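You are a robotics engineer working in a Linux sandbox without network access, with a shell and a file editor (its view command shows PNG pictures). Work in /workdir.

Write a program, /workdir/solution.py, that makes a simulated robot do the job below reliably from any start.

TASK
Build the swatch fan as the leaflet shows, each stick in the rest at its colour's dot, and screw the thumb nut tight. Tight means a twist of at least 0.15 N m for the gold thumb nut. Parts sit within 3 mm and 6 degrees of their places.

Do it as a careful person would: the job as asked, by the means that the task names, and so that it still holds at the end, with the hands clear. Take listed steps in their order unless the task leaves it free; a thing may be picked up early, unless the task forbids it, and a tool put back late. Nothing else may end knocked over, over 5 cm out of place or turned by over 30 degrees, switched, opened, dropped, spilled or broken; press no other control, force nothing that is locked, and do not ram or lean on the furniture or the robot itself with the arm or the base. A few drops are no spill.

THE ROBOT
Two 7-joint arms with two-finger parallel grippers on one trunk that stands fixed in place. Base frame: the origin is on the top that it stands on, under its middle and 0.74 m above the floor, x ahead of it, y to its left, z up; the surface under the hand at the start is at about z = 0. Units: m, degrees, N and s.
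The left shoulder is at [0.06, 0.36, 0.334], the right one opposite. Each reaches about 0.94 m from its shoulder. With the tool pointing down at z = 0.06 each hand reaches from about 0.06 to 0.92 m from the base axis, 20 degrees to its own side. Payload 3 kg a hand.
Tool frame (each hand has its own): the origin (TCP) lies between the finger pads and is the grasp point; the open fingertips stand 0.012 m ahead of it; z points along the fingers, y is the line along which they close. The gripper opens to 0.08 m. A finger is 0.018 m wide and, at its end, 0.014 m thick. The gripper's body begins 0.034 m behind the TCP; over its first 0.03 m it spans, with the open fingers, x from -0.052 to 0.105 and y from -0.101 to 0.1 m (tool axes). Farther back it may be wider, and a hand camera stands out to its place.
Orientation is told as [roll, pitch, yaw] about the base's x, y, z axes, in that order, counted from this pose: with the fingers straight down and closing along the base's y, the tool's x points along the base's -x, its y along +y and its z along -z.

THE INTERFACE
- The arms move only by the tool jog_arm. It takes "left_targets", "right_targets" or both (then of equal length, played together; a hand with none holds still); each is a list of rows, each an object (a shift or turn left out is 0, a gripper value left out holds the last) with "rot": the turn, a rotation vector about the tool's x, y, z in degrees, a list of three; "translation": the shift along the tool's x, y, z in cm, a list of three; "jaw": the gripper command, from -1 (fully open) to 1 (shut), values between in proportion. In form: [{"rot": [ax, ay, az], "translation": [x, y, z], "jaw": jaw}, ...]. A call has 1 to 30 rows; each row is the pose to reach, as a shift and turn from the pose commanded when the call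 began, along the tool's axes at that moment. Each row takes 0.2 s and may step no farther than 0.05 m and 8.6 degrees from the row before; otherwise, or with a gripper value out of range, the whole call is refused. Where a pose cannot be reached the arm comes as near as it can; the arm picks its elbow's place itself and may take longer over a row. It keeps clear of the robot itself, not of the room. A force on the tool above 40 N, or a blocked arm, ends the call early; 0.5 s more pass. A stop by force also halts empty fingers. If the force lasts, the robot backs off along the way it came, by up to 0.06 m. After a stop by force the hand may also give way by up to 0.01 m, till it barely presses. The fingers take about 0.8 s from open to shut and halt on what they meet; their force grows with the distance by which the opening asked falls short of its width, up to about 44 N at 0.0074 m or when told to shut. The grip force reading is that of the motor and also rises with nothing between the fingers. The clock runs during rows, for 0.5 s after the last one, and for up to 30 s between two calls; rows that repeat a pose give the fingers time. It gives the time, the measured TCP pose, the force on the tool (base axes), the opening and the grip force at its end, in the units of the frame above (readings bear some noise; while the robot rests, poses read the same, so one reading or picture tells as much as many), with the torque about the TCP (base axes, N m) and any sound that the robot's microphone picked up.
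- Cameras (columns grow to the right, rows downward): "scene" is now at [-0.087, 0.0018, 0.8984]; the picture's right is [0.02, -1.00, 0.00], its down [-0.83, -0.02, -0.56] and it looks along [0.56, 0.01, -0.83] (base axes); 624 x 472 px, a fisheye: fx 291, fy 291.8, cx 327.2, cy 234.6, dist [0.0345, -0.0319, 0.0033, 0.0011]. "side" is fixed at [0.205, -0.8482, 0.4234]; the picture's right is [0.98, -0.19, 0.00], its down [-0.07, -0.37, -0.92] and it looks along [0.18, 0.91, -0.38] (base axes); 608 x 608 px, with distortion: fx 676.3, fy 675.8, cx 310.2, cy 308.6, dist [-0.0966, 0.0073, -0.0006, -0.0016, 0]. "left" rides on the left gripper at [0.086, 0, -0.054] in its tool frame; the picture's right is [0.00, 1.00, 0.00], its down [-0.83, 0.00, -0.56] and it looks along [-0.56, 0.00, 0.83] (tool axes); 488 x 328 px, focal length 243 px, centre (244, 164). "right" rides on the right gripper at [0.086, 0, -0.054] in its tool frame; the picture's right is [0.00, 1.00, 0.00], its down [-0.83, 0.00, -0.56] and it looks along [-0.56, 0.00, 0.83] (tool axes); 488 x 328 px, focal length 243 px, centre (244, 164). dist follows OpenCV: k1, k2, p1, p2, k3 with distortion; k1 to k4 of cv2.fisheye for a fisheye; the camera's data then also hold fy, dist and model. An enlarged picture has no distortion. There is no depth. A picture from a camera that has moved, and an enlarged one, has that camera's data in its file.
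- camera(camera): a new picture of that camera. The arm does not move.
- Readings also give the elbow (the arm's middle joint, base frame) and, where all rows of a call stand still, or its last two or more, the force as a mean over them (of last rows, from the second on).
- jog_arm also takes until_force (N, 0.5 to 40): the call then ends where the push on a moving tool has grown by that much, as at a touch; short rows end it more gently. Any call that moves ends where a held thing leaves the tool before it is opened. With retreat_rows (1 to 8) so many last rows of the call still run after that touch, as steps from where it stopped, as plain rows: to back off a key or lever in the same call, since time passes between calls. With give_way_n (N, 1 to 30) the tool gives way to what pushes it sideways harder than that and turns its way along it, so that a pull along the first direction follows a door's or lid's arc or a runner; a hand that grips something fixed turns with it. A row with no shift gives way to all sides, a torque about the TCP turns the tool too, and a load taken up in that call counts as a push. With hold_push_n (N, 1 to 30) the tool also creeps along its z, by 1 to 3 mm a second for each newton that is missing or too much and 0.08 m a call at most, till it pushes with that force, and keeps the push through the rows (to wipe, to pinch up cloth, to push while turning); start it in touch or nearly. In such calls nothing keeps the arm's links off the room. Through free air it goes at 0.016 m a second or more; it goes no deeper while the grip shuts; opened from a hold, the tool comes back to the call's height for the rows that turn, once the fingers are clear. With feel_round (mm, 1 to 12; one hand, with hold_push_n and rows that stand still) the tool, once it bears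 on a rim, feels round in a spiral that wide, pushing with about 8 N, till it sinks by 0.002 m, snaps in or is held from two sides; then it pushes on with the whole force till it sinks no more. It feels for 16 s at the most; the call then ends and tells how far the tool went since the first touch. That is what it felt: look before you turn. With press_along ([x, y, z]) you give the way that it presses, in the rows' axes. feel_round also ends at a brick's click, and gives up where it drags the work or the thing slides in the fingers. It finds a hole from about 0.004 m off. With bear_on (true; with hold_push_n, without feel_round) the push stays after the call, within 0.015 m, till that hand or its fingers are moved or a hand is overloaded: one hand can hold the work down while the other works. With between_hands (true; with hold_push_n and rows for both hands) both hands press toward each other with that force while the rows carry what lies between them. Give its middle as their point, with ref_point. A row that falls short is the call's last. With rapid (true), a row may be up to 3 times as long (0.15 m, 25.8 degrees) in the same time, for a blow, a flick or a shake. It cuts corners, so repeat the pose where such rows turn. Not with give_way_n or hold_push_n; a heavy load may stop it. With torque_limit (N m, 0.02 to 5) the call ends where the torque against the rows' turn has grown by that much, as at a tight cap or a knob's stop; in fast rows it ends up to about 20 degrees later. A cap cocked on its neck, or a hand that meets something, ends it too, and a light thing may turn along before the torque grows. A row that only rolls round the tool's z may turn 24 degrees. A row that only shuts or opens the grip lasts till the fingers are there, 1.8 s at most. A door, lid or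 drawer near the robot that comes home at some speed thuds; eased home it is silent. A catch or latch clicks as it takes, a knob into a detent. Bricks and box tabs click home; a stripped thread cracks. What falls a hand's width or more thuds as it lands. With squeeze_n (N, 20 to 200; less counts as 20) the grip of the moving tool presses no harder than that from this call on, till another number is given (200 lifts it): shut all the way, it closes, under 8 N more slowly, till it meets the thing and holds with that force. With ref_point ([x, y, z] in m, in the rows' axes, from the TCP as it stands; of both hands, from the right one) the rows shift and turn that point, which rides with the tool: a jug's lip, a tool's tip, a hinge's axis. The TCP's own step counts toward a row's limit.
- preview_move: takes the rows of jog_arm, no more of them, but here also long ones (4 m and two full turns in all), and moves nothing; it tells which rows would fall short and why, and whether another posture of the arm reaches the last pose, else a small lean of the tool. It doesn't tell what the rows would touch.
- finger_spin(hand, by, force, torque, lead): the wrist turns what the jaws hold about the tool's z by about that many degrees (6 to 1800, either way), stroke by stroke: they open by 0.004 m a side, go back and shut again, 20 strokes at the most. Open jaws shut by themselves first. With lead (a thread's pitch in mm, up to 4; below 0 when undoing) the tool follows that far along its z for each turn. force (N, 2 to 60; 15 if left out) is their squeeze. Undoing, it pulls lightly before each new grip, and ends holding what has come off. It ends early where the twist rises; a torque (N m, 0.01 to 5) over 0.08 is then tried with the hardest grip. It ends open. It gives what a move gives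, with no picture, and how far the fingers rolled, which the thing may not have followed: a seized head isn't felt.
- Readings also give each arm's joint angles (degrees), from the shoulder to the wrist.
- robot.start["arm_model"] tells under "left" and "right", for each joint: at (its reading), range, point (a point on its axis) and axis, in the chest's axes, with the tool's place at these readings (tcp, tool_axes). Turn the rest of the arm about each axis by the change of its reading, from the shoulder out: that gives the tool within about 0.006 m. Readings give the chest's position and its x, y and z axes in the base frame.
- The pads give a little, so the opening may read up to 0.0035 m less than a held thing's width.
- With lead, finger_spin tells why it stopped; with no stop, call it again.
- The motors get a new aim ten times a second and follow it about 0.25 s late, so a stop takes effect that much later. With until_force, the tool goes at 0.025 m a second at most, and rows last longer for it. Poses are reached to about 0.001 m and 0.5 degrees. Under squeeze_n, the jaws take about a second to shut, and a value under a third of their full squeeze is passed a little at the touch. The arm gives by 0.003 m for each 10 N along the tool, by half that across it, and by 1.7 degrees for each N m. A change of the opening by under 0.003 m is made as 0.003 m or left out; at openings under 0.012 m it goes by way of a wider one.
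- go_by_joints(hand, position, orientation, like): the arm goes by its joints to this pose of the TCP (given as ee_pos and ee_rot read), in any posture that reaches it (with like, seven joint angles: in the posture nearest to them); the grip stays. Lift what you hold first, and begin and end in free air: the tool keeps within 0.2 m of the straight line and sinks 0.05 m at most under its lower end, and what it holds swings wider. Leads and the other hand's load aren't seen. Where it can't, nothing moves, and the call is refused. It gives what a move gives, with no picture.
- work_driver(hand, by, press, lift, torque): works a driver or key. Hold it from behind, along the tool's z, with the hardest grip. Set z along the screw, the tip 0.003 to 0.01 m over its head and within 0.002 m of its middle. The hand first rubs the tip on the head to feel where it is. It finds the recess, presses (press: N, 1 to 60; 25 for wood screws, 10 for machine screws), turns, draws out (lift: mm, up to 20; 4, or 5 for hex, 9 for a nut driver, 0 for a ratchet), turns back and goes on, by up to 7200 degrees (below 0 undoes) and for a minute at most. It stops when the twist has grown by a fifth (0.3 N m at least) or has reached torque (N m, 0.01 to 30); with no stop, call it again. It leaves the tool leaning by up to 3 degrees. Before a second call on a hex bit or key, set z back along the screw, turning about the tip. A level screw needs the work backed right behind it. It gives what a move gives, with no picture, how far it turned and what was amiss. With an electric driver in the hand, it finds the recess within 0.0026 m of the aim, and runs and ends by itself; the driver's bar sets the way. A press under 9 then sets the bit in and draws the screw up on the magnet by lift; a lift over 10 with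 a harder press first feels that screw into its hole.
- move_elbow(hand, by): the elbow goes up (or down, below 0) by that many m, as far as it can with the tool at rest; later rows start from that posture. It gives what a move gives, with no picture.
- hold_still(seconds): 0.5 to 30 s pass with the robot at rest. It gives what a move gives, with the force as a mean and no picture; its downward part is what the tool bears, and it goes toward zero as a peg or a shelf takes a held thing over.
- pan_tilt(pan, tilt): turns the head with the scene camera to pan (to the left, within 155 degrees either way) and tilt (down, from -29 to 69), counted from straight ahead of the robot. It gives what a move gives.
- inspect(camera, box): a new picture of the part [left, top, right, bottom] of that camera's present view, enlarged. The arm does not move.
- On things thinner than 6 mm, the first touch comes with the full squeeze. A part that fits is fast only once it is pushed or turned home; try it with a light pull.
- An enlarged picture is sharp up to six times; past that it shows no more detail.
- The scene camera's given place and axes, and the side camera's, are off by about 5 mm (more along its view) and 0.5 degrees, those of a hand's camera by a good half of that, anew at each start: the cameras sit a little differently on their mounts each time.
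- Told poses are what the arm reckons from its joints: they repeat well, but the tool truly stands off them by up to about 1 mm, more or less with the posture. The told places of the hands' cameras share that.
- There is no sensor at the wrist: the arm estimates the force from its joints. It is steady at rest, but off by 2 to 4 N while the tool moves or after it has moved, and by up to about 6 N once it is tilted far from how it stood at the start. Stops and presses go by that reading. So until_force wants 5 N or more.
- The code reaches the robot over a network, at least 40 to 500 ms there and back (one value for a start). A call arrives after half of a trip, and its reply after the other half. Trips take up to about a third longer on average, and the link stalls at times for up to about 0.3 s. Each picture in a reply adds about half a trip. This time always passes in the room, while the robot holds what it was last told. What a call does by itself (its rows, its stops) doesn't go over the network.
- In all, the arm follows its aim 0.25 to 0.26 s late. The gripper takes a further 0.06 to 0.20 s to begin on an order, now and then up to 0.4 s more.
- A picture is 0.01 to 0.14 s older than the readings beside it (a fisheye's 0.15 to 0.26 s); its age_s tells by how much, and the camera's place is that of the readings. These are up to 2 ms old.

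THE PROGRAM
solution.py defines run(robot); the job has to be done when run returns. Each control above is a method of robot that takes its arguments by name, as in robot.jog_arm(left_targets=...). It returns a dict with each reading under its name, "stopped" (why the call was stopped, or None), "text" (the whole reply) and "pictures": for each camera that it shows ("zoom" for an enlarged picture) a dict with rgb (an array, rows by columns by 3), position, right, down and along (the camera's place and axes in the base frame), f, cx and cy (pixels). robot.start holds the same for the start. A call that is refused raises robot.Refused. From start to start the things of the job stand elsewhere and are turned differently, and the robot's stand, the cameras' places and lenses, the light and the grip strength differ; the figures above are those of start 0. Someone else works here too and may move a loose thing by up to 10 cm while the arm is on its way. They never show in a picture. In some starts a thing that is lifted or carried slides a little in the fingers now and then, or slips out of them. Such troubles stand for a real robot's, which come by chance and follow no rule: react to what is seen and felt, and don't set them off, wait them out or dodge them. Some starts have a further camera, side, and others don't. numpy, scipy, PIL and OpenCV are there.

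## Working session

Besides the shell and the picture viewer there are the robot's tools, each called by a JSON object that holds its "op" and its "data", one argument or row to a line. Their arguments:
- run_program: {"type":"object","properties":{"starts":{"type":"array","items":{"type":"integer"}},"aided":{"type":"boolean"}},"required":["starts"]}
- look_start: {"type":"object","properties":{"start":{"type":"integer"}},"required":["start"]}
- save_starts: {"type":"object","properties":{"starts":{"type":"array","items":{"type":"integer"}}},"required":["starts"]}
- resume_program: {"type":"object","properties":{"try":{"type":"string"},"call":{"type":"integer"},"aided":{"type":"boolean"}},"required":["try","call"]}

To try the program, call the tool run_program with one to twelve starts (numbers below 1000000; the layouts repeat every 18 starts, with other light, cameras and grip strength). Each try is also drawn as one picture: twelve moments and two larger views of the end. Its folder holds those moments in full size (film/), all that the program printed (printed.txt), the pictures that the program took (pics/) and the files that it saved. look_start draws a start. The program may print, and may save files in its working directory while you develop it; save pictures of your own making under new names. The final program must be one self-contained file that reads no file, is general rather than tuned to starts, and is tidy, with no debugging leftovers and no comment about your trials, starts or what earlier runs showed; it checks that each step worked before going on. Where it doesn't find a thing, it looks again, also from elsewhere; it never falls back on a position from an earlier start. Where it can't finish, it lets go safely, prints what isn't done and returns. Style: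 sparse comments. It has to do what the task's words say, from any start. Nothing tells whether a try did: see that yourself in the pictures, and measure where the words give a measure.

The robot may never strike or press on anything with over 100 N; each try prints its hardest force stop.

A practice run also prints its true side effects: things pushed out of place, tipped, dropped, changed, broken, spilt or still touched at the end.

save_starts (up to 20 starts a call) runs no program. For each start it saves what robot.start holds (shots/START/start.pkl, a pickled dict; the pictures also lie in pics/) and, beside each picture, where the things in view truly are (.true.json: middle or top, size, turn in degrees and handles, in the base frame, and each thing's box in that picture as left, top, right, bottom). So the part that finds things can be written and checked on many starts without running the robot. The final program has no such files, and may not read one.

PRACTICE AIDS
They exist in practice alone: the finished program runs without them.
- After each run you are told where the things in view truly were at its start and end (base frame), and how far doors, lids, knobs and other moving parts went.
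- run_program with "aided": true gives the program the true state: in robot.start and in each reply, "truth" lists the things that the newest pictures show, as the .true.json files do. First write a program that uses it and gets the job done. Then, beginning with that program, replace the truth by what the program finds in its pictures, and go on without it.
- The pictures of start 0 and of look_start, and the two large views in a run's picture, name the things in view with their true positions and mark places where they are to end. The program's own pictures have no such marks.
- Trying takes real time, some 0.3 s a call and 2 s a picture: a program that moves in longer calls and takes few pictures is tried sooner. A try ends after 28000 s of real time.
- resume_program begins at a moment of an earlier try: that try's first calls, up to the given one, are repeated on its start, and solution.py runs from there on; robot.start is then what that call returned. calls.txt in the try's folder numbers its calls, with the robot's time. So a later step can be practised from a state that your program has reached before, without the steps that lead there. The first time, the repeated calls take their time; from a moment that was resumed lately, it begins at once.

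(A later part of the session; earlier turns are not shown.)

```bash
cd /workdir; sed -n 520,770p p3_job.py
```

```text
        giver, taker = sorted(self.arms, key=lambda arm: arm is not self.holder)
        spot = self.hold[0, 3] + (-33 if self.hold[0, 3] > 57 else 33)
        hold = stick_hold(0, spot, 7)
        stick = pose(340 - self.hold[0, 3] / 2 - spot / 2, 0, 220, roll=-90 * taker.side)
        meeting = {giver: stick @ inv(self.held), taker: stick @ hold}
        back = {arm: pose(y=60 * arm.side) @ goal for arm, goal in meeting.items()}
        taker.grip(26)
        giver.rise(HOVER)
        try:
            for arm in meeting:
                arm.travel(pose(y=150 * arm.side) @ arm.gate)
                arm.travel(back[arm], SIDEWAYS)
            giver.go(meeting[giver], 10)
            taker.go(giver.pose @ self.held @ hold, 5, until_force=7)
            taker.grip(0)
            if abs(taker.opening - WIDTH + 1) > 2.5:
                taker.grip(26)
                raise Trouble('the other hand did not get hold of the stick')
            self.holder, self.hold, self.held = taker, hold, inv(hold)
            giver.grip(26)
        finally:
            for arm in meeting:
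                arm.move(pose(y=50 * arm.side) @ arm.aim, 8)
            for arm in meeting:
                arm.travel(pose(y=150 * arm.side) @ arm.gate)
                arm.travel(arm.rest)

    # ------------------------------------------------------------ nut

    def nut_hold(self, yaw):
        return pose(*self.places['nut'][:3, 3], yaw) @ NUT_HOLD

    def take_nut(self):
        points = self.clutter('nut')
        room = {yaw: min(headroom(self.nut_hold(yaw), NUT_GAP + 2, points), 0) for yaw in range(0, 360, 10)}
        roomiest = sorted(room, key=lambda yaw: (-room[yaw], yaw % 30))[:12]
        setting = {arm: self.plan_setting(arm)[0] for arm in self.arms}
        arm, yaw = self.choose('nut', {(arm, yaw): arm.effort(self.nut_hold(yaw)) + setting[arm] - 3 * room[yaw]
                                       for arm in self.arms for yaw in roomiest})
        self.calibrate(arm)

        def grasp():
            return self.nut_hold(yaw)

        def close_up():
            return arm.look(self.places['nut'][:3, 3], 4)

        arm.grip(NUT_GAP)
        self.approach(arm, grasp, lambda: self.note('nut', seek_nut(arm.look())))
        high = close_up()
        self.see_nut(high)
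        arm.go(grasp() @ pose(z=25), 8, until_force=8)
        self.see_nut(high, close_up())
        if headroom(grasp(), NUT_GAP - 2, points) < room[yaw] - 3:
            raise Trouble('the nut lies too near another thing for this hold')
        arm.move(grasp(), 2, until_force=7)
        self.see_nut(close_up())
        if (np.abs(parts_of(inv(grasp()) @ arm.pose)[:3]) > [2.5, 4, 8 if 'nut' in self.strayed else 5]).any():
            self.strayed.add('nut')
            raise Trouble('the fingers did not get round the nut')
        self.pinch(arm, 'nut', NUT_HOLD, NUT_WIDE - 1)

    def see_held_nut(self):
        arm = self.holder
        guess = pose(*(arm.pose @ self.held)[:3, 3], parts_of(arm.pose)[3])
        view = arm.look(guess[:3, 3], 4)
        T = track_nut([view], guess, (3, 0.5, 1, 0, 0, 0), (4, 2))
        if T is None:
            raise Trouble('the nut is not seen in the fingers')
        self.held = inv(view.hand) @ T
        return T

    def plan_setting(self, arm):
        """The effort and the yaw of the easiest hand pose over the post."""
        post = self.places['stand'][:2, 3]
        return min((round(arm.effort(pose(*post, NUT_DOWN, yaw) @ pose(7)), 1), abs(yaw), yaw)
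                   for yaw in range(-180, 180, 30))[::2]

    def set_nut(self):
        """Sets the held nut on the post, down to where the thread begins."""
        arm = self.holder
        self.see_held_nut()
        yaw = self.plan_setting(arm)[1]

        def over(z):
            return pose(*self.places['stand'][:2, 3], z, yaw) @ pose(*-self.held[:3, 3])

        self.approach(arm, lambda: over(NUT_DOWN), lambda: self.see_stand(arm.look()), OUTLOOK)
        for _ in range(3):
            arm.go(over(83) @ pose(14), 8, 2)
            self.see_held_nut()
            self.see_post(arm)
            if not self.centre(lambda: over(POST_TOP + NUT_HIGH + 4), self.see_held_nut):
                continue
            arm.move(over(NUT_START - 1), 0.7, until_force=6)
            if arm.pose[2, 3] > over(NUT_START + 2)[2, 3]:
                arm.roll(-30, 2, 3)
                arm.move(over(NUT_START - 1), 1.5, until_force=6)
            nut = self.see_held_nut()[:3, 3] - self.places['stand'][:3, 3]
            if np.hypot(*nut[:2]) < 2.5 and nut[2] < NUT_START + 2:
                self.release(NUT_GAP)
                arm.rise(HOVER, 8)
                return
            arm.rise(over(83)[2, 3], 3)
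        raise Trouble('the nut did not go over the post')

    def plan_strokes(self, arm):
        """The effort, first yaw and sweep of the longest free clockwise stroke over the post."""
        T = pose(*self.places['stand'][:2, 3], NUT_DOWN, -100 * arm.side)
        strain, joints = arm.chain.easiest(T)
        yaws = arm.side * (np.arange(arm.chain.low[6] + 25, arm.chain.high[6] - 25, 10) - joints[6])
        free = [yaw for yaw in yaws if crowding(T @ pose(yaw=yaw)) < 1]
        strokes = [(first, sweep) for first in free for sweep in range(60, 201, 10)
                   if sum(first - sweep - 1 < yaw <= first for yaw in free) > sweep / 10]
        if not strokes:
            return np.inf, 0, 0
        first, sweep = min(strokes, key=lambda s: abs(s[0] - s[1] / 2 - yaws.mean()) / 20 - s[1])
        return strain + 400 / sweep, first - 100 * arm.side, sweep

    def see_nut_on_post(self, *views):
        """The pose of the nut on the post, or None."""
        for z in (NUT_DOWN + 3, NUT_START, NUT_DOWN, POST_TOP + NUT_HIGH):
            T = track_nut(views, at_height(self.places['stand'], z), (0.6, 0.6, 2, 0, 0, 0), (3, 2))
            if T is not None:
                return T
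        return None

    def drive_nut(self):
        """Runs the nut down in long strokes and tightens it in short ones. Tells whether it was on the post."""
        plans = {arm: self.plan_strokes(arm) for arm in self.arms}
        arm = self.choose('strokes', {arm: plans[arm][0] + 0.5 * arm.parked for arm in self.arms})
        _, yaw, sweep = plans[arm]
        if not sweep:
            raise Trouble('there is no room to turn the nut')
        self.calibrate(arm)

        def over(z):
            return pose(*self.places['stand'][:2, 3], z, yaw)

        def close_up():
            return arm.look(over(NUT_DOWN + 3)[:3, 3], 4)

        arm.grip(NUT_GAP)
        self.approach(arm, lambda: over(NUT_DOWN), lambda: self.see_stand(arm.look()), OUTLOOK)
        arm.go(over(88), 8)
        first = close_up()
        arm.roll(-sweep)
        nut = self.see_nut_on_post(first, close_up())
        if nut is None:
            return False
        self.places['stand'][:2, 3] = nut[:2, 3]
        arm.roll(sweep, step=20)
        snug, twists = False, []
        for stroke in range(70):
            arm.go(over(max(nut[2, 3], NUT_DOWN) + 1.5), 3)
            arm.grip(0, squeeze_n=35)
            if abs(arm.opening - NUT_WIDE + 1) > 2.5:
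                raise Trouble('the fingers did not close on the nut')
            # The knurl grips best at one angle in every 30 degrees, so short strokes differ in length.
            turn = 30 + 13 * stroke % 30 if snug else sweep
            free = arm.roll(-turn, turn / 360 * PITCH, settle=0, **({} if snug else {'torque_limit': 0.3}))
            loaded = arm.twist
            arm.grip(NUT_GAP)
            twists.append(loaded - arm.twist)
            arm.roll((yaw - parts_of(arm.aim)[3] + 20) % 360 - 20, step=20)
            if not snug or twists[-1] >= TIGHT:
                nut = self.see_nut_on_post(close_up())
            if nut is None:
                raise Trouble('the nut is not seen on the post')
            down = nut[2, 3] < NUT_DOWN + 1
            snug = down and (snug or not free or twists[-1] > 0.07)
            if sum(twist >= TIGHT for twist in twists) >= 2:
                if not down:
                    raise Trouble('the nut is tight before it is down')
                arm.rise(HOVER, 8)
                return True
        raise Trouble('the nut did not get tight')

    def add_nut(self):
        """A nut that has been picked up before is first looked for on the post."""
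        self.tight = 'nut' in self.handled and self.drive_nut()
        if self.tight:
            return
        self.take_nut()
        if 'nut' in self.strayed:
            self.put_back()
            self.check_fan()
            return
        self.set_nut()
        self.tight = self.drive_nut()
        if not self.tight:
            raise Trouble('the nut is not seen on the post')

    # ------------------------------------------------------------ all of it

    def missing(self):
        """The colours of those seated sticks whose labels are not seen in their places."""
        arm = min(self.arms, key=lambda arm: (arm.parked, not arm.calibrated))
        unseen = ORDER[:self.seated]
        for outlook in OVERVIEWS:
            if unseen:
                view = self.overview(arm, *outlook)
                stand = self.see_stand(view)
                unseen = [colour for colour in unseen if stick_colour(view, stand @ seat(ORDER.index(colour))) != colour]
        return unseen

    def check_fan(self):
        """Takes the work back over any sticks that have been knocked off the top of the fan."""
        for colour in self.missing()[::-1]:
            if colour == ORDER[self.seated - 1]:
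                self.seated -= 1
                self.strayed.add(colour)
                self.places.pop(colour, None)

    def build(self):
        failures = Counter()
        for _ in range(100):
            part, step = (f'{ORDER[self.seated]} stick', self.add_stick) if self.seated < 7 else ('nut', self.add_nut)
            try:
                step()
            except (Trouble, self.robot.Refused) as trouble:
                print(f'{part}: {trouble}')
                failures[part] += 1
                with suppress(Trouble, self.robot.Refused):
                    self.recover()
            if self.tight or failures[part] == 14:
                break
        if not self.tight:
            raise Trouble(f'the {part} is not in place, nor what comes after it')
        unseen = self.missing()
        if unseen:
            raise Trouble('these sticks are not seen in their rests: ' + ', '.join(unseen))

    def work(self):
        try:
            for arm in self.arms:
                arm.rise(HIGH)
                arm.move(arm.rest, 35)
            self.build()
            print('The fan is built and the nut is tight.')
        except (Trouble, self.robot.Refused) as trouble:
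            print(f'Not done: {trouble}.')
        for arm in self.arms:
            with suppress(Trouble, self.robot.Refused):
                arm.park()


def run(robot):
    Job(robot).work()
```

```bash
cd /workdir; cat p1_see.py
```

```text
"""Builds the swatch fan: seven sticks over the post into their rests, then the thumb nut.

Lengths are in mm and angles in degrees. Poses are 4x4 matrices in the base frame.
"""
from collections import Counter
from contextlib import suppress
from itertools import product

import cv2
import numpy as np
from scipy.ndimage import gaussian_filter1d, map_coordinates
from scipy.optimize import least_squares
from scipy.spatial.transform import Rotation

# The leaflet's order, from the lowest rest to the highest, with each colour's hue.
HUES = {'purple': 270, 'blue': 226, 'teal': 180, 'green': 120, 'yellow': 50, 'orange': 17, 'red': 357}
ORDER = list(HUES)

# Stand: origin on the table under the post, x toward the middle dot.
PLATE_TOP, COLLAR_TOP, POST_TOP = 14.0, 24.0, 57.0
RIM, BACK, DOT_RING, REST_STEP = 140.9, 35.6, 133.0, 25.0
# Stick: origin in the middle of the eye on the top face, x toward the nail.
THICK, WIDTH, NAIL = 3.0, 11.0, 16.0
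# Nut: origin in the middle of the top face.
NUT_HIGH, NUT_WIDE = 14.0, 25.0


class Trouble(Exception):
    """A step did not work."""


def pose(x=0.0, y=0.0, z=0.0, yaw=0.0, pitch=0.0, roll=0.0):
    out = np.eye(4)
    out[:3, :3] = Rotation.from_euler('xyz', [roll, pitch, yaw], degrees=True).as_matrix()
    out[:3, 3] = x, y, z
    return out


def parts_of(T):
    """The arguments of pose() that give T."""
    return np.r_[T[:3, 3], Rotation.from_matrix(T[:3, :3]).as_euler('xyz', degrees=True)[::-1]]


def inv(T):
    return np.linalg.inv(T)


def carry(T, points):
    return np.asarray(points, float) @ T[:3, :3].T + T[:3, 3]


def at_height(T, z):
    out = T.copy()
    out[2, 3] = z
    return out


def apart(A, B):
    """Distance and angle between two poses."""
    D = inv(A) @ B
    return np.linalg.norm(D[:3, 3]), np.degrees(Rotation.from_matrix(D[:3, :3]).magnitude())


def wrap(angle):
    return (angle + 180) % 360 - 180


def rest_angle(index):
    return REST_STEP * (3 - index)


def seat(index):
    """The pose of a stick in its rest, relative to the stand."""
    return pose(z=COLLAR_TOP + THICK * (index + 1), yaw=rest_angle(index))


def face(T, toward=None):
    """What takes a stick's pose to that of its upper face, or of the face that looks toward a point, and back."""
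    shown = T[2, 2] if toward is None else carry(inv(T), toward)[2]
    return np.eye(4) if shown > 0 else OVER


OVER = pose(z=-THICK, roll=180)


# ---------------------------------------------------------------- pictures

RED, WHITE, CHROMA = range(3)


class View:
    """A pinhole picture and the pose of its camera."""

    def __init__(self, picture, correction=np.eye(4), free_below=None):
        axes = np.array([picture['right'], picture['down'], picture['along']]).T
        self.told = np.eye(4)
        self.told[:3, :3] = Rotation.from_matrix(axes).as_matrix()
        self.told[:3, 3] = 1000 * np.asarray(picture['position'])
        self.camera = self.told @ correction
        self.f = picture['f']
        self.middle = np.array([picture['cx'], picture['cy']]) - 0.5
        self.rgb = np.asarray(picture['rgb'], np.float32)
        low, high = self.rgb.min(2), self.rgb.max(2)
        self.planes = np.array([self.rgb[..., 0], low, high - low])
        self.size = np.array(self.rgb.shape[1::-1])
        self.last_row = self.size[1] if free_below is None else self.middle[1] + self.f * free_below

    def project(self, points, camera=None):
        local = carry(inv(self.camera if camera is None else camera), points)
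        return self.middle + self.f * local[..., :2] / np.maximum(local[..., 2:], 1.0)

    def shows(self, pixels, margin=2):
        return ((pixels > margin) & (pixels < self.size - 1 - margin)).all(-1)

    def colours(self, points):
        pixels = self.project(points)
        return np.stack([map_coordinates(self.rgb[..., c], pixels[:, ::-1].T, order=1) for c in range(3)], 1)

    def plan(self, low, high, z, step):
        """The plane at height z as seen from above: its points, their colours, and which are in view."""
        x, y = np.meshgrid(np.arange(low[0], high[0], step), np.arange(low[1], high[1], step), indexing='ij')
        points = np.dstack([x, y, np.full_like(x, z)])
        pixels = self.project(points).astype(np.float32)
        blur = step * self.f / (self.camera[2, 3] - z) / 3
        rgb = cv2.GaussianBlur(self.rgb, (0, 0), max(blur, 0.3))
        rgb = cv2.remap(rgb, pixels[..., 0], pixels[..., 1], cv2.INTER_LINEAR, borderMode=cv2.BORDER_REPLICATE)
        return points, rgb, self.shows(pixels) & (pixels[..., 1] < self.last_row)


# ---------------------------------------------------------------- edge models

def edges(points, normals, z, plane, sign, wall=0.0):
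    """Rows of x, y, z, outward normal, picture plane, sign of its change (0: any), height of the wall below."""
    points = np.asarray(points, float)
    normals = np.broadcast_to(np.asarray(normals, float), points.shape)
    one = np.ones(len(points))
    return np.c_[points, z * one, normals, plane * one, sign * one, wall * one]


def arc(radius, angles, *rest, middle=(0, 0), inward=False):
    out = np.c_[np.cos(np.radians(angles)), np.sin(np.radians(angles))]
    return edges(np.add(middle, radius * out), -out if inward else out, *rest)


def line(start, end, count, normal, *rest):
    return edges(np.linspace(start, end, count), normal, *rest)


DOTS = np.array([carry(pose(yaw=rest_angle(i)), [DOT_RING, 0, PLATE_TOP]) for i in range(7)])

OUTLINE = np.vstack(
    [arc(RIM, np.arange(-88, 89, 2), PLATE_TOP, RED, 1, PLATE_TOP),
     line((-BACK, -132), (-BACK, 132), 45, (-1, 0), PLATE_TOP, RED, 1, PLATE_TOP)]
    + [line((-30, s * RIM), (0, s * RIM), 7, (0, s), PLATE_TOP, RED, 1, PLATE_TOP) for s in (1, -1)])

EYE = [arc(8.5, np.arange(48, 313, 11), 0, WHITE, -1, THICK),
       arc(3.5, np.arange(0, 360, 18), 0, WHITE, -1, THICK, inward=True)]

LABEL_SIDE = np.vstack(
    EYE + [line((40, -3), (40, 3), 7, (-1, 0), 0, WHITE, 1), line((80, -3), (80, 3), 5, (1, 0), 0, WHITE, 1)]
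    + [line((a, s * 5.5), (b, s * 5.5), n, (0, s), 0, WHITE, -1, THICK)
       for s in (1, -1) for a, b, n in ((10, 37, 12), (83, 92, 4))]
    + [line((43, s * 4.5), (77, s * 4.5), 8, (0, s), 0, WHITE, 1) for s in (1, -1)])

PLAIN_SIDE = np.vstack(
    EYE + [line((102, -4), (102, 4), 10, (1, 0), 0, WHITE, -1, THICK)]
    + [line((10, s * 5.5), (94, s * 5.5), 25, (0, s), 0, WHITE, -1, THICK) for s in (1, -1)])

NUT_HOLE = arc(3.3, np.arange(0, 360, 10), 0, RED, -1, inward=True)
NUT_RIMS = [arc(11.9, np.arange(0, 360, 7), -0.6, plane, 0, NUT_HIGH - 1) for plane in (CHROMA, WHITE)]


def stand_edges(covered):
    rings = [arc(5.0, np.arange(0, 360, 30), PLATE_TOP, CHROMA, -1, middle=dot[:2]) for dot in DOTS[covered:]]
    return np.vstack([OUTLINE] + rings)


class Trace:
    """The picture's edges near those of a model at a guessed pose."""

    def __init__(self, view, model, T, reach):
        points = model[:, :3].copy()
        normals = np.c_[model[:, 3:5], np.zeros(len(model))]
        sight = carry(inv(T), view.camera[:3, 3]) - points
        walled = (sight * normals).sum(1) / np.abs(sight[:, 2]) * model[:, 7]
        points[walled > 0, 2] -= model[walled > 0, 7]
        pixels = view.project(carry(T, points))
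        along = view.project(carry(T, points + np.cross(normals, [0, 0, 0.1]))) - pixels
        across = along[:, ::-1] * [1, -1] / (np.linalg.norm(along, axis=1, keepdims=True) + 1e-9)
        scale = 10 * ((view.project(carry(T, points + 0.1 * normals)) - pixels) * across).sum(1)
        across *= np.sign(scale)[:, None]
        span = np.clip(reach * np.abs(scale), 2, 40)
        steps = np.arange(-span.max() - 2, span.max() + 2, 0.5)
        samples = pixels[:, None] + across[:, None] * steps[:, None]
        planes = np.broadcast_to(model[:, 5:6], samples.shape[:2])
        profile = map_coordinates(view.planes, [planes, samples[..., 1], samples[..., 0]], order=1, mode='nearest')
        slope = 2 * gaussian_filter1d(profile, 1.8, axis=1, order=1)
        slope = np.where(model[:, 6:7], slope * model[:, 6:7], np.abs(slope))
        liking = slope * np.maximum(1 - 0.4 * (steps / span[:, None]) ** 2, 0) * (np.abs(steps) <= span[:, None])
        rows, best = np.arange(len(model)), liking.argmax(1).clip(1, len(steps) - 2)
        before, peak, after = (slope[rows, best + k] for k in (-1, 0, 1))
        shift = steps[best] + np.clip(0.25 * (before - after) / np.minimum(before - 2 * peak + after, -1e-6), -0.5, 0.5)
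        self.view, self.points, self.across, self.scale = view, points, across, np.abs(scale)
        self.found = pixels + across * shift[:, None]
        self.noise = max(0.4, 0.2 * reach * np.median(self.scale))
        self.in_view = view.shows(pixels)
        self.used = self.in_view & (peak > 2.0) & (np.abs(shift) < span)
        self.weight = np.where(walled > 0.25, 0.25, 1.0)

    def misses(self, T, camera=None):
        return ((self.view.project(carry(T, self.points), camera) - self.found) * self.across).sum(1)

    def residuals(self, T, camera=None):
        return (self.misses(T, camera) * self.weight)[self.used]

    def matched(self, T, slack):
        return self.used & (np.abs(self.misses(T)) < np.maximum(0.8, slack * self.scale) / self.weight ** 0.5)


def soften(residuals, scale):
    """Residuals whose squares grow only slowly beyond scale."""
    return np.sign(residuals) * scale * np.sqrt(np.log1p((residuals / scale) ** 2))


def fit(views, model, guess, spread, reaches):
    """Moves a model onto the pictures' edges. spread is the guess's doubt in the terms of pose()."""
    free = np.flatnonzero(spread)
    doubt = np.asarray(spread, float)[free]

    def moved(values):
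        change = np.zeros(6)
        change[free] = values * doubt
        return guess @ pose(*change)

    def residuals(values):
        T = moved(values)
        return np.concatenate([soften(t.residuals(T), t.noise) / t.noise for t in traces] + [values])

    values = np.zeros(len(free))
    for reach in reaches:
        traces = [Trace(view, model, moved(values), reach) for view in views]
        values = least_squares(residuals, values, method='lm', max_nfev=60).x
    return moved(values), traces[-1]


# ---------------------------------------------------------------- finding things

def peaks(scores, places, least, gap, count):
    """Indices of the best scores whose places lie apart."""
    chosen = []
    for i in np.argsort(-scores)[:2000]:
        if scores[i] < least or len(chosen) == count:
            break
        if all(np.linalg.norm(places[i] - places[j]) > gap for j in chosen):
            chosen.append(i)
    return chosen


def hsv(rgb):
    """Hue in degrees, saturation and value, along the first axis."""
    flat = cv2.cvtColor(np.asarray(rgb, np.float32).reshape(1, -1, 3), cv2.COLOR_RGB2HSV)
    return np.moveaxis(flat.reshape(np.shape(rgb)), -1, 0)


def colour_name(hue):
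    return min(HUES, key=lambda name: abs(wrap(hue - HUES[name])))


def track_stand(view, guess, covered, spread=(8, 8, 1, 3, 0, 0), reaches=(8, 4, 2, 1.5)):
    """The stand's pose near a guess, or None. Where sticks cover the dots, their labels count instead."""
    T, trace = fit([view], stand_edges(covered), guess, spread, reaches)
    good, seen = trace.matched(T, 1.2), trace.in_view & (trace.found[:, 1] < view.last_row)
    rim, back, dots = slice(0, 89), slice(89, len(OUTLINE)), slice(len(OUTLINE), None)
    marks = carry(T, [carry(seat(i), [60, 0, 0]) if i < covered else DOTS[i] for i in range(7)])
    hues, tints, _ = hsv(view.colours(marks))
    right = np.array([colour_name(hue) == name for hue, name in zip(hues, ORDER)])
    labels = (right & (tints > 0.35) & view.shows(view.project(marks)))[:covered]
    round_dots = good[dots].reshape(-1, 12).sum(1) >= 8
    agreeing = labels.sum() + (round_dots & right[covered:]).sum() - (round_dots & ~right[covered:]).sum()
    rim_holds = good[rim].sum() >= max(14, 0.45 * seen[rim].sum())
    back_holds = good[back].sum() >= max(10, 0.4 * seen[back].sum())
    return T if rim_holds and agreeing >= (1 if back_holds else 2) else None


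def find_stand(view, covered, low, high, step=4.0):
    """The stand's pose, from its dark outline and its row of dots."""
    points, rgb, seen = view.plan(low, high, PLATE_TOP, step)
    slope = np.array(np.gradient(cv2.GaussianBlur(np.log(rgb[..., 0] + 10), (0, 0), 0.8)))
    slope *= cv2.erode(seen.astype(np.uint8), np.ones((5, 5))) / np.maximum(np.hypot(*slope), 0.15)
    hue, tint, value = hsv(rgb)
    chroma = (tint * value).clip(0, 255).astype(np.uint8)
    spot = seen * (1 - (cv2.medianBlur(chroma, 7) + 8.0) / (chroma + 8.0)).clip(0)
    spots = [cv2.dilate(spot * (np.abs(wrap(hue - HUES[name])) < 20), np.ones((3, 3))) for name in ORDER]
    half = int(150 / step) + 1
    scores, yaws = np.zeros(seen.shape), np.zeros(seen.shape)
    for yaw in range(0, 360, 3):
        turn = pose(yaw=yaw)[:2, :2]
        cells = tuple(np.rint(OUTLINE[:, :2] @ turn.T / step + half).astype(int).T)
        shifts = np.rint(DOTS[:, :2] @ turn.T / step).astype(int)
        score = sum(0.06 * np.roll(image, -shift, (0, 1)) for image, shift in zip(spots, shifts))
        for axis in (0, 1):
            kernel = np.zeros((2 * half + 1, 2 * half + 1))
            np.add.at(kernel, cells, OUTLINE[:, 3:5] @ turn[axis] / len(OUTLINE))
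            score = score + cv2.filter2D(slope[axis], -1, kernel, borderType=cv2.BORDER_CONSTANT)
        yaws[score > scores] = yaw
        scores = np.maximum(scores, score)
    places = points.reshape(-1, 3)[:, :2]
    for i in peaks(scores.ravel(), places, 0.3, 20, 3):
        T = track_stand(view, pose(*places[i], 0, yaws.flat[i]), covered, (8, 8, 8, 4, 0.3, 0.3))
        if T is not None:
            return T
    return None


def stick_colour(view, T):
    """The name of a stick's colour, from its label or, face down, its nail, judged against its white shaft."""
    marks = [[x, 0, 0] for x in range(46, 76, 3)] if T[2, 2] > 0 else list(product((108, 113, 118), (-4, 0, 4), [0]))
    bare = (26, 30, 34, 85, 88, 91) if T[2, 2] > 0 else range(46, 76, 3)
    paint = np.median(view.colours(carry(T, marks)), 0)
    white = np.median(view.colours(carry(T @ face(T), [[x, 0, 0] for x in bare])), 0) + 1
    hue, tint, _ = hsv(paint / np.sqrt(white / white.max() / [1.0, 0.96, 0.9]))
    return colour_name(hue) if tint > 0.25 and white.min() > 0.55 * white.max() else None


def track_stick(view, guess, spread, reaches, hidden=(0, 0), least=0.6):
    """A stick's pose near a guess, or None. hidden is a stretch of its length that isn't in view."""
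    turn = face(guess, view.camera[:3, 3])
    model = PLAIN_SIDE if turn is OVER else LABEL_SIDE
    model = model[(model[:, 0] <= hidden[0]) | (model[:, 0] > hidden[1])]
    T, trace = fit([view], model, guess @ turn, spread, reaches)
    good = trace.matched(T, 0.5)
    ends, eye = np.abs(model[:, 4]) < 0.5, trace.in_view & (model[:, 0] < 9)
    if good.sum() < least * max(trace.in_view.sum(), 0.7 * len(model)) or good[ends].sum() < 4:
        return None
    return None if turn is OVER and good[eye].sum() < 0.6 * eye.sum() else T @ turn


def find_sticks(view, low, high, z, step=1.5):
    """Rough poses of the sticks in view by colour, from the pattern of white and coloured parts on either face."""
    points, rgb, seen = view.plan(low, high, z, step)
    white = rgb.min(2)
    around = cv2.medianBlur(white.clip(0, 255).astype(np.uint8), 25)
    cells = np.argwhere(seen & (white > 1.2 * around + 8) & (white > 0.55 * rgb.max(2)))
    cells = cells[(cells.sum(1) % 2 == 0)]
    level = np.log(white + 12)
    tint = 1 - white / (rgb.max(2) + 1)
    groups = {'shaft': [(x, 0) for x in (11, 17, 23, 29, 35)] + [(0, 6), (0, -6)], 'gap': [(85, 0), (91, 0)],
              'label': [(x, y) for x in (45, 60, 75) for y in (2, -2)], 'nail': [(106, 3), (106, -3), (115, 0)],
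              'left': [(x, 10) for x in (15, 33, 88)], 'right': [(x, -10) for x in (15, 33, 88)],
              'ring': [(-6, 0), (0, 6), (0, -6)], 'eye': [(0, 0), (-12, 0)]}
    scores, yaws = np.zeros((2, len(cells))), np.zeros((2, len(cells)))
    for yaw in range(0, 360, 3):
        turn = pose(yaw=yaw)[:2, :2]

        def mean(image, name):
            offsets = np.rint((np.array(groups[name]) - [35, 0]) @ turn.T / step).astype(int)
            index = (cells[:, None] + offsets).clip(0, np.array(seen.shape) - 1)
            return image[index[..., 0], index[..., 1]].mean(1)

        shaft, gap, label, nail, left, right, ring, eye = (mean(level, name) for name in groups)
        sides, bare = np.maximum(left, right), mean(tint, 'shaft')
        score = np.array([
            np.min([shaft - label, gap - label, gap - nail, 1.5 * ((shaft + gap) / 2 - sides),
                    2.5 * (mean(tint, 'label') - bare)], 0),
            np.min([label - nail, gap - nail, 1.5 * (np.min([shaft, label, gap], 0) - sides), 1.5 * (ring - eye),
                    2.5 * (mean(tint, 'nail') - bare)], 0)])
        yaws[score > scores] = yaw
        scores = np.maximum(scores, score)
    places = points[cells[:, 0], cells[:, 1]]
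    found = {}
    for side, turn in enumerate((np.eye(4), OVER)):
        for i in peaks(scores[side], places, 0.3, 12, 14):
            guess = pose(*places[i], yaws[side, i]) @ pose(-35) @ turn
            T = track_stick(view, guess, (5, 3, 12, 3, 5, 8), (6, 3, 2, 1), least=0.5)
            colour = None if T is None else stick_colour(view, T)
            if colour:
                found.setdefault(colour, T)
    return found


def track_nut(views, guess, spread, reaches):
    for model in NUT_RIMS:
        T = fit(views, np.vstack([NUT_HOLE, model]), guess, spread, reaches)[0]
        T, hole = fit(views, NUT_HOLE, T, spread, (1, 0.6))
        rim = Trace(views[-1], model, T, 1.5)
        if hole.matched(T, 0.3).mean() > 0.65 and rim.matched(T, 0.9).sum() > 0.35 * rim.in_view.sum():
            return T
    return None


def find_nut(view, low, high, z, step=1.0):
    """The nut's rough pose, from its dark hole and its round face, which is gold or glares."""
    points, rgb, seen = view.plan(low, high, z, step)
    hue, tint, value = hsv(rgb)
    cells = np.argwhere(seen & (value < 0.85 * cv2.medianBlur(value.clip(0, 255).astype(np.uint8), 15)))
    if not len(cells):
        return None

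    def ring(image, radius):
        angles = np.arange(12) * np.pi / 6
        offsets = np.rint(radius / step * np.c_[np.cos(angles), np.sin(angles)]).astype(int)
        index = (cells[:, None] + offsets).clip(0, np.array(seen.shape) - 1)
        return image[index[..., 0], index[..., 1]]

    gold, level = tint * (np.abs(hue - 45) < 17), np.log(rgb + 10)
    shine = np.maximum(gold, 0.4 * (value > 225))
    face = np.minimum(np.sort(np.c_[ring(shine, 6), ring(shine, 9)], 1)[:, 3], np.sort(ring(gold, 10), 1)[:, 8])
    hole = ring(level[..., 0], 5.5).min(1) - ring(level[..., 0], 1.5).mean(1)
    rim = np.sort(np.linalg.norm(ring(level, 9) - ring(level, 15), axis=2), 1)[:, 5]
    scores = np.min([2 * (face - 0.15), 1.5 * hole, rim], 0)
    places = points[cells[:, 0], cells[:, 1]]
    best = peaks(scores, places, 0.25, 10, 1)
    return pose(*places[best[0]]) if best else None


def find_post_tip(view, guess, step=0.1):
    """The middle of the post's flat, chamfered tip near a guess, and how clearly it stands out."""
    points, rgb, _ = view.plan(guess[:2] - 6, guess[:2] + 6, guess[2], step)
    down, across = np.gradient(cv2.GaussianBlur(np.log(rgb + 20), (0, 0), 1.2), axis=(0, 1))
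    score = 0
    for angle in np.radians(np.arange(0, 360, 7.5)):
        c, s = np.cos(angle), np.sin(angle)
        radial = np.linalg.norm(c * down + s * across, axis=2)
        radial = radial / (radial + 0.02)
        for radius, weight in ((2.0, 1.0), (1.4, -0.5), (0.9, -0.5)):
            score = score + weight / 48 * np.roll(radial, (-round(radius * c / step), -round(radius * s / step)), (0, 1))
    score[np.linalg.norm(points - guess, axis=2) > 2.5] = -1
    best = np.unravel_index(score.argmax(), score.shape)
    return points[best], score[best]
```

```bash
cd /workdir; cat dev.py drops.py mkresume.py det.sh brief.sh build.sh lay.py vl.py; ls runs | tail -30; nproc; free -g
```

```text
# ================================================================ dev harness
import pickle, traceback
np.set_printoptions(precision=2, suppress=True, linewidth=170)
LOG = []
import builtins
DETAIL = []
def print(*a, **k):
    line = ' '.join(str(x) for x in a); DETAIL.append(line)
    if not line.startswith(('  ', 'CHOOSE')) or 'heard' in line: builtins.print(line[:200])
ARM_MODEL = {'left': {'at': [25.87, 15.21, 4.44, 101.84, -1.31, 63.01, 30.79], 'range': [[-164.0, 164.0], [-99.0, 99.0], [-164.0, 164.0], [6.0, 174.0], [-164.0, 164.0], [-33.0, 179.0], [-209.0, 119.0]], 'point': [[0.06, 0.36, 0.0], [0.06, 0.36, 0.0], [0.1346, 0.3238, 0.305], [0.2032, 0.2834, 0.2834], [0.5304, 0.091, 0.1825], [0.5304, 0.091, 0.1825], [0.606, 0.046, 0.0755]], 'axis': [[0.0, 0.0, -1.0], [0.4363, 0.8998, 0.0], [-0.2361, 0.1145, -0.965], [0.5023, 0.8645, -0.0203], [-0.7657, 0.4556, 0.454], [0.5113, 0.8594, 0.0001], [0.0002, -0.0002, 1.0]], 'slides': [False, False, False, False, False, False, False], 'tcp': [0.606, 0.046, -0.0245], 'tool_axes': [[-1.0, -0.0006, 0.0002], [-0.0006, 1.0, 0.0002], [-0.0002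, 0.0002, -1.0]]}, 'right': {'at': [-1.0, -40.21, -1.16, 156.46, -0.99, 63.82, -1.47], 'range': [[-164.0, 164.0], [-99.0, 99.0], [-164.0, 164.0], [6.0, 174.0], [-164.0, 164.0], [-33.0, 179.0], [-209.0, 119.0]], 'point': [[0.06, -0.36, 0.0], [0.06, -0.36, 0.0], [-0.144, -0.3564, 0.2414], [-0.081, -0.3592, 0.2946], [0.2997, -0.3705, 0.1987], [0.2997, -0.3705, 0.1987], [0.3875, -0.373, 0.0916]], 'axis': [[0.0, 0.0, 1.0], [0.0174, 0.9998, 0.0], [-0.6454, 0.0113, 0.7637], [0.0329, 0.9994, 0.0131], [0.8965, -0.0237, -0.4424], [0.0253, 0.9997, -0.0024], [-0.0014, -0.0023, -1.0]], 'slides': [False, False, False, False, False, False, False], 'tcp': [0.3874, -0.3732, -0.0084], 'tool_axes': [[-1.0, -0.0004, 0.0014], [-0.0004, 1.0, -0.0023], [-0.0014, -0.0023, -1.0]]}}
class Spy:
    def __init__(s, r): s._r = r; s.start = {'arm_model': ARM_MODEL, **r.start}; s.Refused = r.Refused; s.n = 0
    def __getattr__(s, name):
        f = getattr(s._r, name)
        def call(**kw):
            s.n += 1
            try: r = f(**kw)
            except s.Refused as e:
                print('  #', s.n, name, 'REFUSED', str(e)[:200]); raise
            s.last = r
            h = kw.get('hand') or next((k[:-8] for k in kw if k.endswith('_targets')), None)
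            if h and (VERBOSE and name!='go_by_joints' or r['stopped'] or name == 'finger_spin'):
                print('  #', s.n, name, h, r['t'], r[h+'_ee_pos'], r[h+'_ee_rot'], r[h+'_joint angles'] if name=='go_by_joints' else '', 'F', r[h+'_force'], r[h+'_opening'], r[h+'_grasp_force'], (r['stopped'] or '')[:150])
            if name == 'finger_spin' or 'sound' in r['text'].lower() or 'heard' in r['text'].lower(): print('     TEXT', ' | '.join(l for l in r['text'].split('\n') if not l.startswith(('left_','right_','chest','head','t:')))[:600])
            return r
        return call
VERBOSE = False
def trace(owner, name, show):
    f = owner[name] if isinstance(owner, dict) else getattr(owner, name)
    def g(*a, **k):
        r = f(*a, **k); show(r, *a); return r
    owner.__setitem__(name, g) if isinstance(owner, dict) else setattr(owner, name, g)
P = lambda T: None if T is None else parts_of(T)
def keep(view, tag, **k):
    LOG.append(dict(tag=tag, n=SPY.n, told=view.told, camera=view.camera, f=view.f, middle=view.middle, rgb=cv2.imencode('.png', view.rgb.astype(np.uint8))[1] if tag in ('look', 'notice') else None, hand=getattr(view,'hand',None), last_row=view.last_row, **k))
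trace(Job, 'see_stand', lambda r, j, v, *a: (print('   stand', SPY.n, P(r)[:4]), keep(v, 'stand', T=r, seated=j.seated)))
trace(Job, 'see_stick', lambda r, j, v, *a: (print('   stick', SPY.n, P(r)), keep(v, 'stick', T=r)))
trace(Job, 'see_held_stick', lambda r, j, v, *a: (print('   held', SPY.n, P(inv(j.held))[:5], 'eye', r[:3, 3] - j.places.get('stand', np.eye(4))[:3, 3]), keep(v, 'held', T=r)))
trace(globals(), 'find_post_tip', lambda r, v, g: (print('   tip', SPY.n, r[0] - g, round(r[1], 2)), keep(v, 'tip', guess=g, r=r)))
trace(globals(), 'camera_correction', lambda r, *a: print('   calib', P(r[0]), P(r[1])[:4], r[2]))
trace(globals(), 'in_seat', lambda r, S, T, i: print('   in_seat', SPY.n, r, (carry(inv(S @ seat(i)) @ T, [[0, 0, 0], [88, 0, 0]]) - [[0, 0, 0], [88, 0, 0]]).ravel()))
trace(Arm, 'learn_offset', lambda r, a, v: print('   offset', a.name, a.offset, a.mount[:3, 3]))
trace(Job, 'centre', lambda r, j, *a: print('   centred', SPY.n, r))
trace(Job, 'notice', lambda r, j, v: (print('   notice', SPY.n, {k: P(T)[[0, 1, 3]].round().astype(int).tolist() for k, T in j.places.items()}), keep(v, 'notice')))
trace(Job, 'choose', lambda r, j, n, o: print('CHOOSE', n, *((r[0].name, '/'.join(map(str, r[1:]))) if isinstance(r, tuple) else (r.name,)), {(k[0].name[0] + '/'.join(map(str, k[1:])) if isinstance(k, tuple) else k.name): round(float(v), 1) for k, v in o.items() if v < 20}))
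trace(Job, 'plan_strokes', lambda r, j, a: print('   strokes', a.name, round(r[0], 1), r[1:]))
trace(Job, 'see_nut', lambda r, j, *v: print('   nut', SPY.n, P(r)[:3], 'in hand', P(inv(v[-1].hand) @ r)[:3]))
trace(Job, 'see_held_nut', lambda r, j: print('   held nut', SPY.n, P(j.held)[:3], r[:3, 3] - j.places['stand'][:3, 3]))
trace(Job, 'pinch', lambda r, j, a, *k: print('   pinch', SPY.n, a.opening, SPY.last[a.name + '_grasp_force']))
trace(Job, 'see_nut_on_post', lambda r, j, *v: print('   nut on post', SPY.n, None if r is None else r[:3, 3] - j.places['stand'][:3, 3]))
trace(Arm, 'arrived', lambda r, a, reply, goal: r or a.stopped or print('  # SHORT', SPY.n, a.name, P(goal), P(a.pose), a.joints))
trace(Arm, 'swing', lambda r, a, T, q: r and np.abs(a.joints - q).max() > 12 and print('  # POSTURE', SPY.n, a.name, q.round(), a.joints.round()))
_grip = Arm.grip
def grip(a, opening, **k):
    t = a.twist; _grip(a, opening, **k)
    if opening == 34: print('   twist', SPY.n, round(t - a.twist, 2))
Arm.grip = grip
trace(Arm, 'look', lambda v, a, *r: keep(v, 'look'))
_run = run
def run(robot):
    global SPY
    SPY = Spy(robot)
    try: _run(SPY)
    except Exception: print(traceback.format_exc())
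    print('END t', SPY.last.get('t'), 'calls', SPY.n)
    pickle.dump(LOG, open('log.pkl', 'wb')); open('detail.txt', 'w').write('\n'.join(DETAIL) + '\n')
trace(globals(), 'settled', lambda r, v, T, p: print('   settled', SPY.n, P(r), r is not T))


# ================================================================ dev: let go on purpose, to test the recovery
PER_STICK, PER_NUT = 1, 2
NDROP, RNG = Counter(), {}
def let_go(j, goal):
    rng = RNG.setdefault(0, np.random.default_rng(int(1e4 * abs(j.robot.start['left_ee_pos'][0] + j.robot.start['right_ee_pos'][1])) + 1))
    arm = j.holder; NDROP[j.load] += 1
    arm.rise(HOVER)
    goal = at_height(goal, HOVER); part = rng.uniform(0, 1)
    joints = arm.joints + (arm.chain.easiest(goal)[1] - arm.joints) * part
    T = at_height(arm.chain.forward(joints)[0], HOVER); T[0, 3] = min(T[0, 3], max(goal[0, 3], arm.pose[0, 3]))
    arm.travel(T, joints)
    way = goal[:3, 3] - T[:3, 3]; way = way / (np.linalg.norm(way) + 1e-6) * min(np.linalg.norm(way), rng.uniform(0, 60))
    arm.jog(pose(*way) @ T, T[:3, :3].T @ way, np.zeros(3), 3, 2, {'jaw': 0})
    print('TEST DROP', j.load, 'call', SPY.n, round(part, 2), P(T @ j.held)[:4].round())
    arm.grip(0)
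    raise Trouble('let go for the test')
_seat, _set = Job.seat_stick, Job.set_nut
def seat_stick(j, index):
    if NDROP[j.load] < PER_STICK: let_go(j, j.places['stand'] @ seat(index) @ j.hold)
    return _seat(j, index)
def set_nut(j):
    if NDROP['nut'] < PER_NUT: let_go(j, pose(*j.places['stand'][:2, 3], 100, j.plan_setting(j.holder)[1]))
    return _set(j)
Job.seat_stick, Job.set_nut = seat_stick, set_nut
trace(Job, 'turn_over', lambda r, j: print('turned over', SPY.n))
trace(Job, 'put_back', lambda r, j: print('put back', SPY.n))
"""usage: mkresume.py RUN:COLOUR[:k] ...  builds solution.py that resumes after the (k-th) test drop of that part"""
import sys,re,subprocess
subprocess.run(['./build.sh'])
from lay import *
cases={}
for a in sys.argv[1:]:
    run,colour,*k=a.split(':'); s=int(run.split('start')[1]); txt=open(f'runs/{run}/detail.txt').read()
    m=list(re.finditer(rf'TEST DROP {colour} call (\d+)',txt))[int(k[0]) if k else 0]
    n=int(m.group(1))-txt[:m.start()].count('REFUSED')+1
    t=float(open(f'runs/{run}/calls.txt').read().split('\n')[n-1].split()[1])
    L=layout(s%18); cases[t]=(colour,{k:parts_of(L[k]).round(1).tolist() for k in ORDER+['nut'] if k in L})
    print(run,colour,'call',n,'t',t)
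subprocess.run(['./build.sh','dev'])
open('solution.py','a').write(f'''
CASES = {cases!r}
VERBOSE = True
def _run(robot):
    colour, homes = CASES[min(CASES, key=lambda t: abs(t - robot.start['t']))]
    j = Job(robot); j.seated = (ORDER + ['nut']).index(colour)
    j.homes = {{k: pose(*v) for k, v in homes.items()}}; j.strayed.add(colour); j.handled.update((ORDER + ['nut'])[:j.seated + 1])
    j.places = {{k: T for k, T in j.homes.items() if k not in j.handled}}
    for a in j.arms: a.rise(HOVER)
    first = j.seated
    for _ in range(14):
        try: (j.add_stick if j.seated < 7 else j.add_nut)()
        except (Trouble, robot.Refused) as e:
            print('trouble:', e)
            with suppress(Trouble, robot.Refused): j.recover()
        if j.seated > first or j.tight: return print('RECOVERED')
    print('FAILED')
trace(Job, 'turn_over', lambda r, j: print('turned over', SPY.n))
trace(Job, 'put_back', lambda r, j: print('put back', SPY.n))
trace(Job, 'drag', lambda r, j, *a: print('dragged', SPY.n))
''')
#!/bin/bash
grep -v "notice\|POSTURE\|  stand\|calib\|offset\|  held\|  tip\|centred\|in_seat" /workdir/runs/$1/detail.txt | sed 's/ {.*//; s/stopped in row/row/; s/(\(left\|right\) hand): the force on the tool//; s/; the command.*//; s/TEXT.*heard/heard/' | cut -c1-170
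#!/bin/bash
for d in /workdir/runs/$1; do echo "=== $(basename $d)"; grep -v "^   \(held\|in_seat [0-9]* True\|stand\|stick\|tip\|notice\|nut\|twist\|strokes\|calib\|pinch\)" $d/detail.txt | sed 's/ {.*}//; s/the commanded pose.*//' | cut -c1-${2:-230} | awk '/^CHOOSE/{printf "[%s %s %s] ",$2,$3,$4; c=1; next}{if(c)print ""; c=0; print}'; grep "^   pinch" $d/detail.txt | head -1; grep "^   twist" $d/detail.txt | awk '{printf "%s ",$3}'; echo; done
#!/bin/bash
cd /workdir; cat p1_see.py p2_arm.py p3_job.py > solution.py
[ "$1" = dev ] && cat dev.py >> solution.py
python3 -c "import solution"
import json,glob,pickle,numpy as np
from solution import *
np.set_printoptions(precision=2,suppress=True,linewidth=200)
def layout(s):
    f=sorted(glob.glob(f'shots/{s}/pics/*.true.json')); out={}
    for g in f:
        T=json.load(open(g)); T=T if isinstance(T,list) else T.get('things',T)
        for t in T:
            n=t['name']; c=np.array(t['centre'])*1000
            if n=='swatch stand': out['stand']=pose(c[0],c[1],0,t['yaw']+90)@pose(-52.7)
            elif 'stick' in n: out[n.split()[0]]=pose(c[0],c[1],20,t['yaw']+90)@pose(-59.5)
            elif 'nut' in n: out['nut']=pose(c[0],c[1],22)
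            elif 'leaflet' in n: out['leaflet']=pose(c[0],c[1],0,t['yaw']+90)
    return out
def chains(s):
    st=pickle.load(open(f'shots/{s}/start.pkl','rb')); return Chain(st,'left',1),Chain(st,'right',-1)
import pickle,numpy as np
from solution import *
def mk(e):
    t=e['told']; v=View(dict(right=t[:3,0],down=t[:3,1],along=t[:3,2],position=t[:3,3]/1000,f=e['f'],cx=e['middle'][0]+.5,cy=e['middle'][1]+.5,rgb=e['rgb']))
    v.camera=e['camera']; v.hand=e['hand']; v.last_row=e['last_row']; return v
def load(run):
    L=pickle.load(open(f'runs/{run}/log.pkl','rb')); ims={}
    for e in L:
        if e['rgb'] is not None:
            if e['rgb'].ndim<3: e['rgb']=cv2.imdecode(e['rgb'],1)
            ims[e['n']]=e['rgb']
    for e in L:
        if e['rgb'] is None: e['rgb']=ims[max(n for n in ims if n<=e['n'])]
    return L
def looks(run): return {e['n']:mk(e) for e in load(run) if e['tag'] in ('look','notice')}
def draw(v,model,T,reach=1,scale=2):
    im=cv2.resize(v.rgb.astype(np.uint8),None,fx=scale,fy=scale).copy(); t=Trace(v,model,T,reach); ok=t.matched(T,.5)
    for p,q,o in zip(v.project(carry(T,t.points)),t.found,ok):
        cv2.circle(im,tuple(int(x) for x in (p+.5)*scale),2,(0,255,0) if o else (255,0,0),-1)
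    return im[...,::-1]
np.set_printoptions(precision=2,suppress=True,linewidth=170)
025_start34
026_start1
026_start10
026_start12
026_start16
026_start17
026_start2
026_start8
026_start9
027_start8
028_start1
029_start10
030_start8
031_start17
032_start16
033_start17
034_start12
034_start13
034_start2
034_start3
034_start8
034_start9
035_start11
035_start13
035_start15
035_start3
035_start4
035_start5
035_start6
035_start7
2
               total        used        free      shared  buff/cache   available
Mem:               3           0           3           0           0           3
Swap:              0           0           0
```

```bash
cd /workdir; grep -n "TEST DROP" runs/035_start4/detail.txt; sed 's/ {.*//' runs/035_start4/detail.txt | cut -c1-250 | sed -n 1,90p
```

```text
16:TEST DROP purple call 34 0.81 [272. -11. 111.  67.]
   notice 7
   notice 8
   notice 9
   notice 10
CHOOSE purple right 0
   stand 14 [281.87 -55.75  -3.84   6.88]
   stand 16 [282.19 -57.08  -3.64   6.77]
   stand 18 [282.   -55.65  -4.55   6.91]
   stand 20 [279.57 -55.66  -4.08   6.86]
   calib [-1.4   0.05 -4.57  0.06  0.06 -0.2 ] [280.61 -56.99   0.     6.78] 0.21227709953349522
   offset right [ 0.06 -0.08  0.  ] [-86.25   0.06  53.65]
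   stick 24 [234.62 210.61  19.96   4.32   0.97   0.33]
   stick 26 [234.85 210.37  19.33   4.33   0.42   0.18]
   stick 28 [234.7  210.23  19.22   4.36   0.18  -0.01]
   pinch 30 10.3 26.6
TEST DROP purple call 34 0.81 [272. -11. 111.  67.]
purple stick: let go for the test
   stand 44 [279.31 -54.08   4.9    6.47]
   stand 46 [282.57 -53.     5.23   6.57]
   stand 48 [279.25 -54.05   4.9    6.41]
  # POSTURE 49 left [ 74.   2. -13. 144.   5.  35.  60.] [ 52.   0.   9. 144.   4.  37.  61.]
   stand 52 [279.34 -58.19   5.05   6.61]
   calib [ 0.03 -0.87  5.93 -0.03 -0.16 -0.11] [281.78 -56.16   0.     6.53] 0.22522194438189735
   offset left [-0.68 -0.    0.  ] [-86.11  -0.08  53.6 ]
   notice 59
   notice 60
   notice 61
   notice 62
CHOOSE purple view right 0
   stick 66 [ 306.1    -8.04   15.61   76.56    2.38 -179.52]
   settled 66 [306.18  -7.74  14.    76.54   0.   179.97] True
CHOOSE purple right 0/60
   settled 69 [306.19  -7.84  14.    76.56  -0.   179.73] True
   settled 71 [ 306.35   -7.76   14.     76.59    0.   -179.7 ] True
   pinch 74 10.0 26.6
turned over 102
  # POSTURE 106 left [105.  33. -44. 156.  45.  68.  21.] [ 70.  -0. -21. 163.  16.  71.  46.]
  # 107 go_by_joints REFUSED it found no way there; nothing moved
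  # 109 go_by_joints REFUSED it found no way there; nothing moved
  # 110 jog_arm left 199.9 [0.2105, 0.2564, 0.1143] [21.5, 16.2, 16.7]  F [1.7, -1.0, 0.1] 0.0103 26.9 stopped in row 4 (left hand): the arm was blocked (forearm on something outside); the commanded pose is now the measured one
purple stick: the left arm did not get to its goal
  # 112 go_by_joints REFUSED it found no way there; nothing moved
  # SHORT 113 left [134.36 303.65 114.3   24.08  31.86  45.77] [164.28 285.8  114.    20.2   26.2   35.3 ] [ 96.4 -37.5 -77.5 173.  -37.4  74.1  78.9]
  # 114 go_by_joints REFUSED it found no way there; nothing moved
  # SHORT 115 left [104.14 330.33 114.3   38.83  33.51  60.14] [164.28 285.8  114.    20.2   26.2   35.3 ] [ 96.4 -37.5 -77.5 173.  -37.5  74.1  79. ]
  # 116 go_by_joints REFUSED it found no way there; nothing moved
  # SHORT 117 left [119.79 328.92 114.3   42.07  27.93  52.42] [164.28 285.8  114.    20.2   26.2   35.3 ] [ 96.4 -37.5 -77.5 173.  -37.5  74.1  79. ]
  # 118 go_by_joints REFUSED it found no way there; nothing moved
  # 119 jog_arm left 209.4 [0.1705, 0.2766, 0.1144] [33.7, 23.8, 22.1]  F [2.0, -1.9, -0.3] 0.0103 26.2 stopped in row 3 (left hand): the arm was blocked (forearm on something outside); the commanded pose is now the measured one
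CHOOSE purple view right 0
   notice 132
   notice 133
   notice 134
   notice 135
   notice 139
   notice 142
   notice 146
  # 148 go_by_joints REFUSED it found no way there; nothing moved
  # SHORT 149 right [340.   238.83 307.12   0.72  -0.39  -0.31] [339.54 302.08 278.4    0.5   -0.4   -0.2 ] [65.3 33.6  2.5 78.2 -1.9 68.2 67.6]
   notice 158
   notice 162
   notice 167
  # 171 go_by_joints left 314.2 [0.5535, 0.282, 0.327] [-0.2, 0.3, 0.1] [5.9, -7.6, 3.0, 128.1, 0.7, 59.8, 8.5] F [1.3, 1.3, 0.2] 0.0 18.4 stopped (left hand): the held thing left the tool; the commanded pose is now the measured one
     TEXT heard: thud | hardest press of base, trunk or arm so far: 151 N | stops so far: 2 | stopped (left hand): the held thing left the tool; the commanded pose is now the measured one
purple stick: the left arm did not get to its goal
  # SHORT 172 left [554.18 282.   327.     0.1    0.3   -0.2 ] [553.58 276.8  326.5   -0.3    0.3   -0.3 ] [  6.3  -7.6   3.1 128.1   0.9  59.7   8.6]
   notice 179
   notice 180
   notice 181
   notice 182
   notice 186
   notice 189
   notice 193
  # 195 go_by_joints REFUSED it found no way there; nothing moved
  # SHORT 196 right [340.   238.34 306.79   0.73  -0.41  -0.32] [340.14 300.68 278.8    0.6   -0.2   -0.2 ] [65.3 33.4  2.4 78.4 -1.7 68.3 67.3]
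   notice 205
   notice 209
   notice 214
   notice 223
   notice 227
  # 229 go_by_joints REFUSED it found no way there; nothing moved
  # SHORT 230 right [340.   238.04 305.98  91.05   0.28  -0.67] [340.34 297.48 278.6  119.1    0.4   -0.6 ] [ 65.6  32.5   2.   80.   -1.9  67.3 -51.1]
   notice 239
   notice 243
purple stick: the purple was not found
  # 245 go_by_joints REFUSED it found no way there; nothing moved
  # SHORT 246 left [ 340.   -239.36  306.88  -91.1     0.48    0.74] [ 339.88 -296.1   280.9  -117.3     0.7     0.3 ] [ 65.8  32.5   1.8  79.7  -1.9  68.1 -49.3]
   notice 252
   notice 253
   notice 254
```

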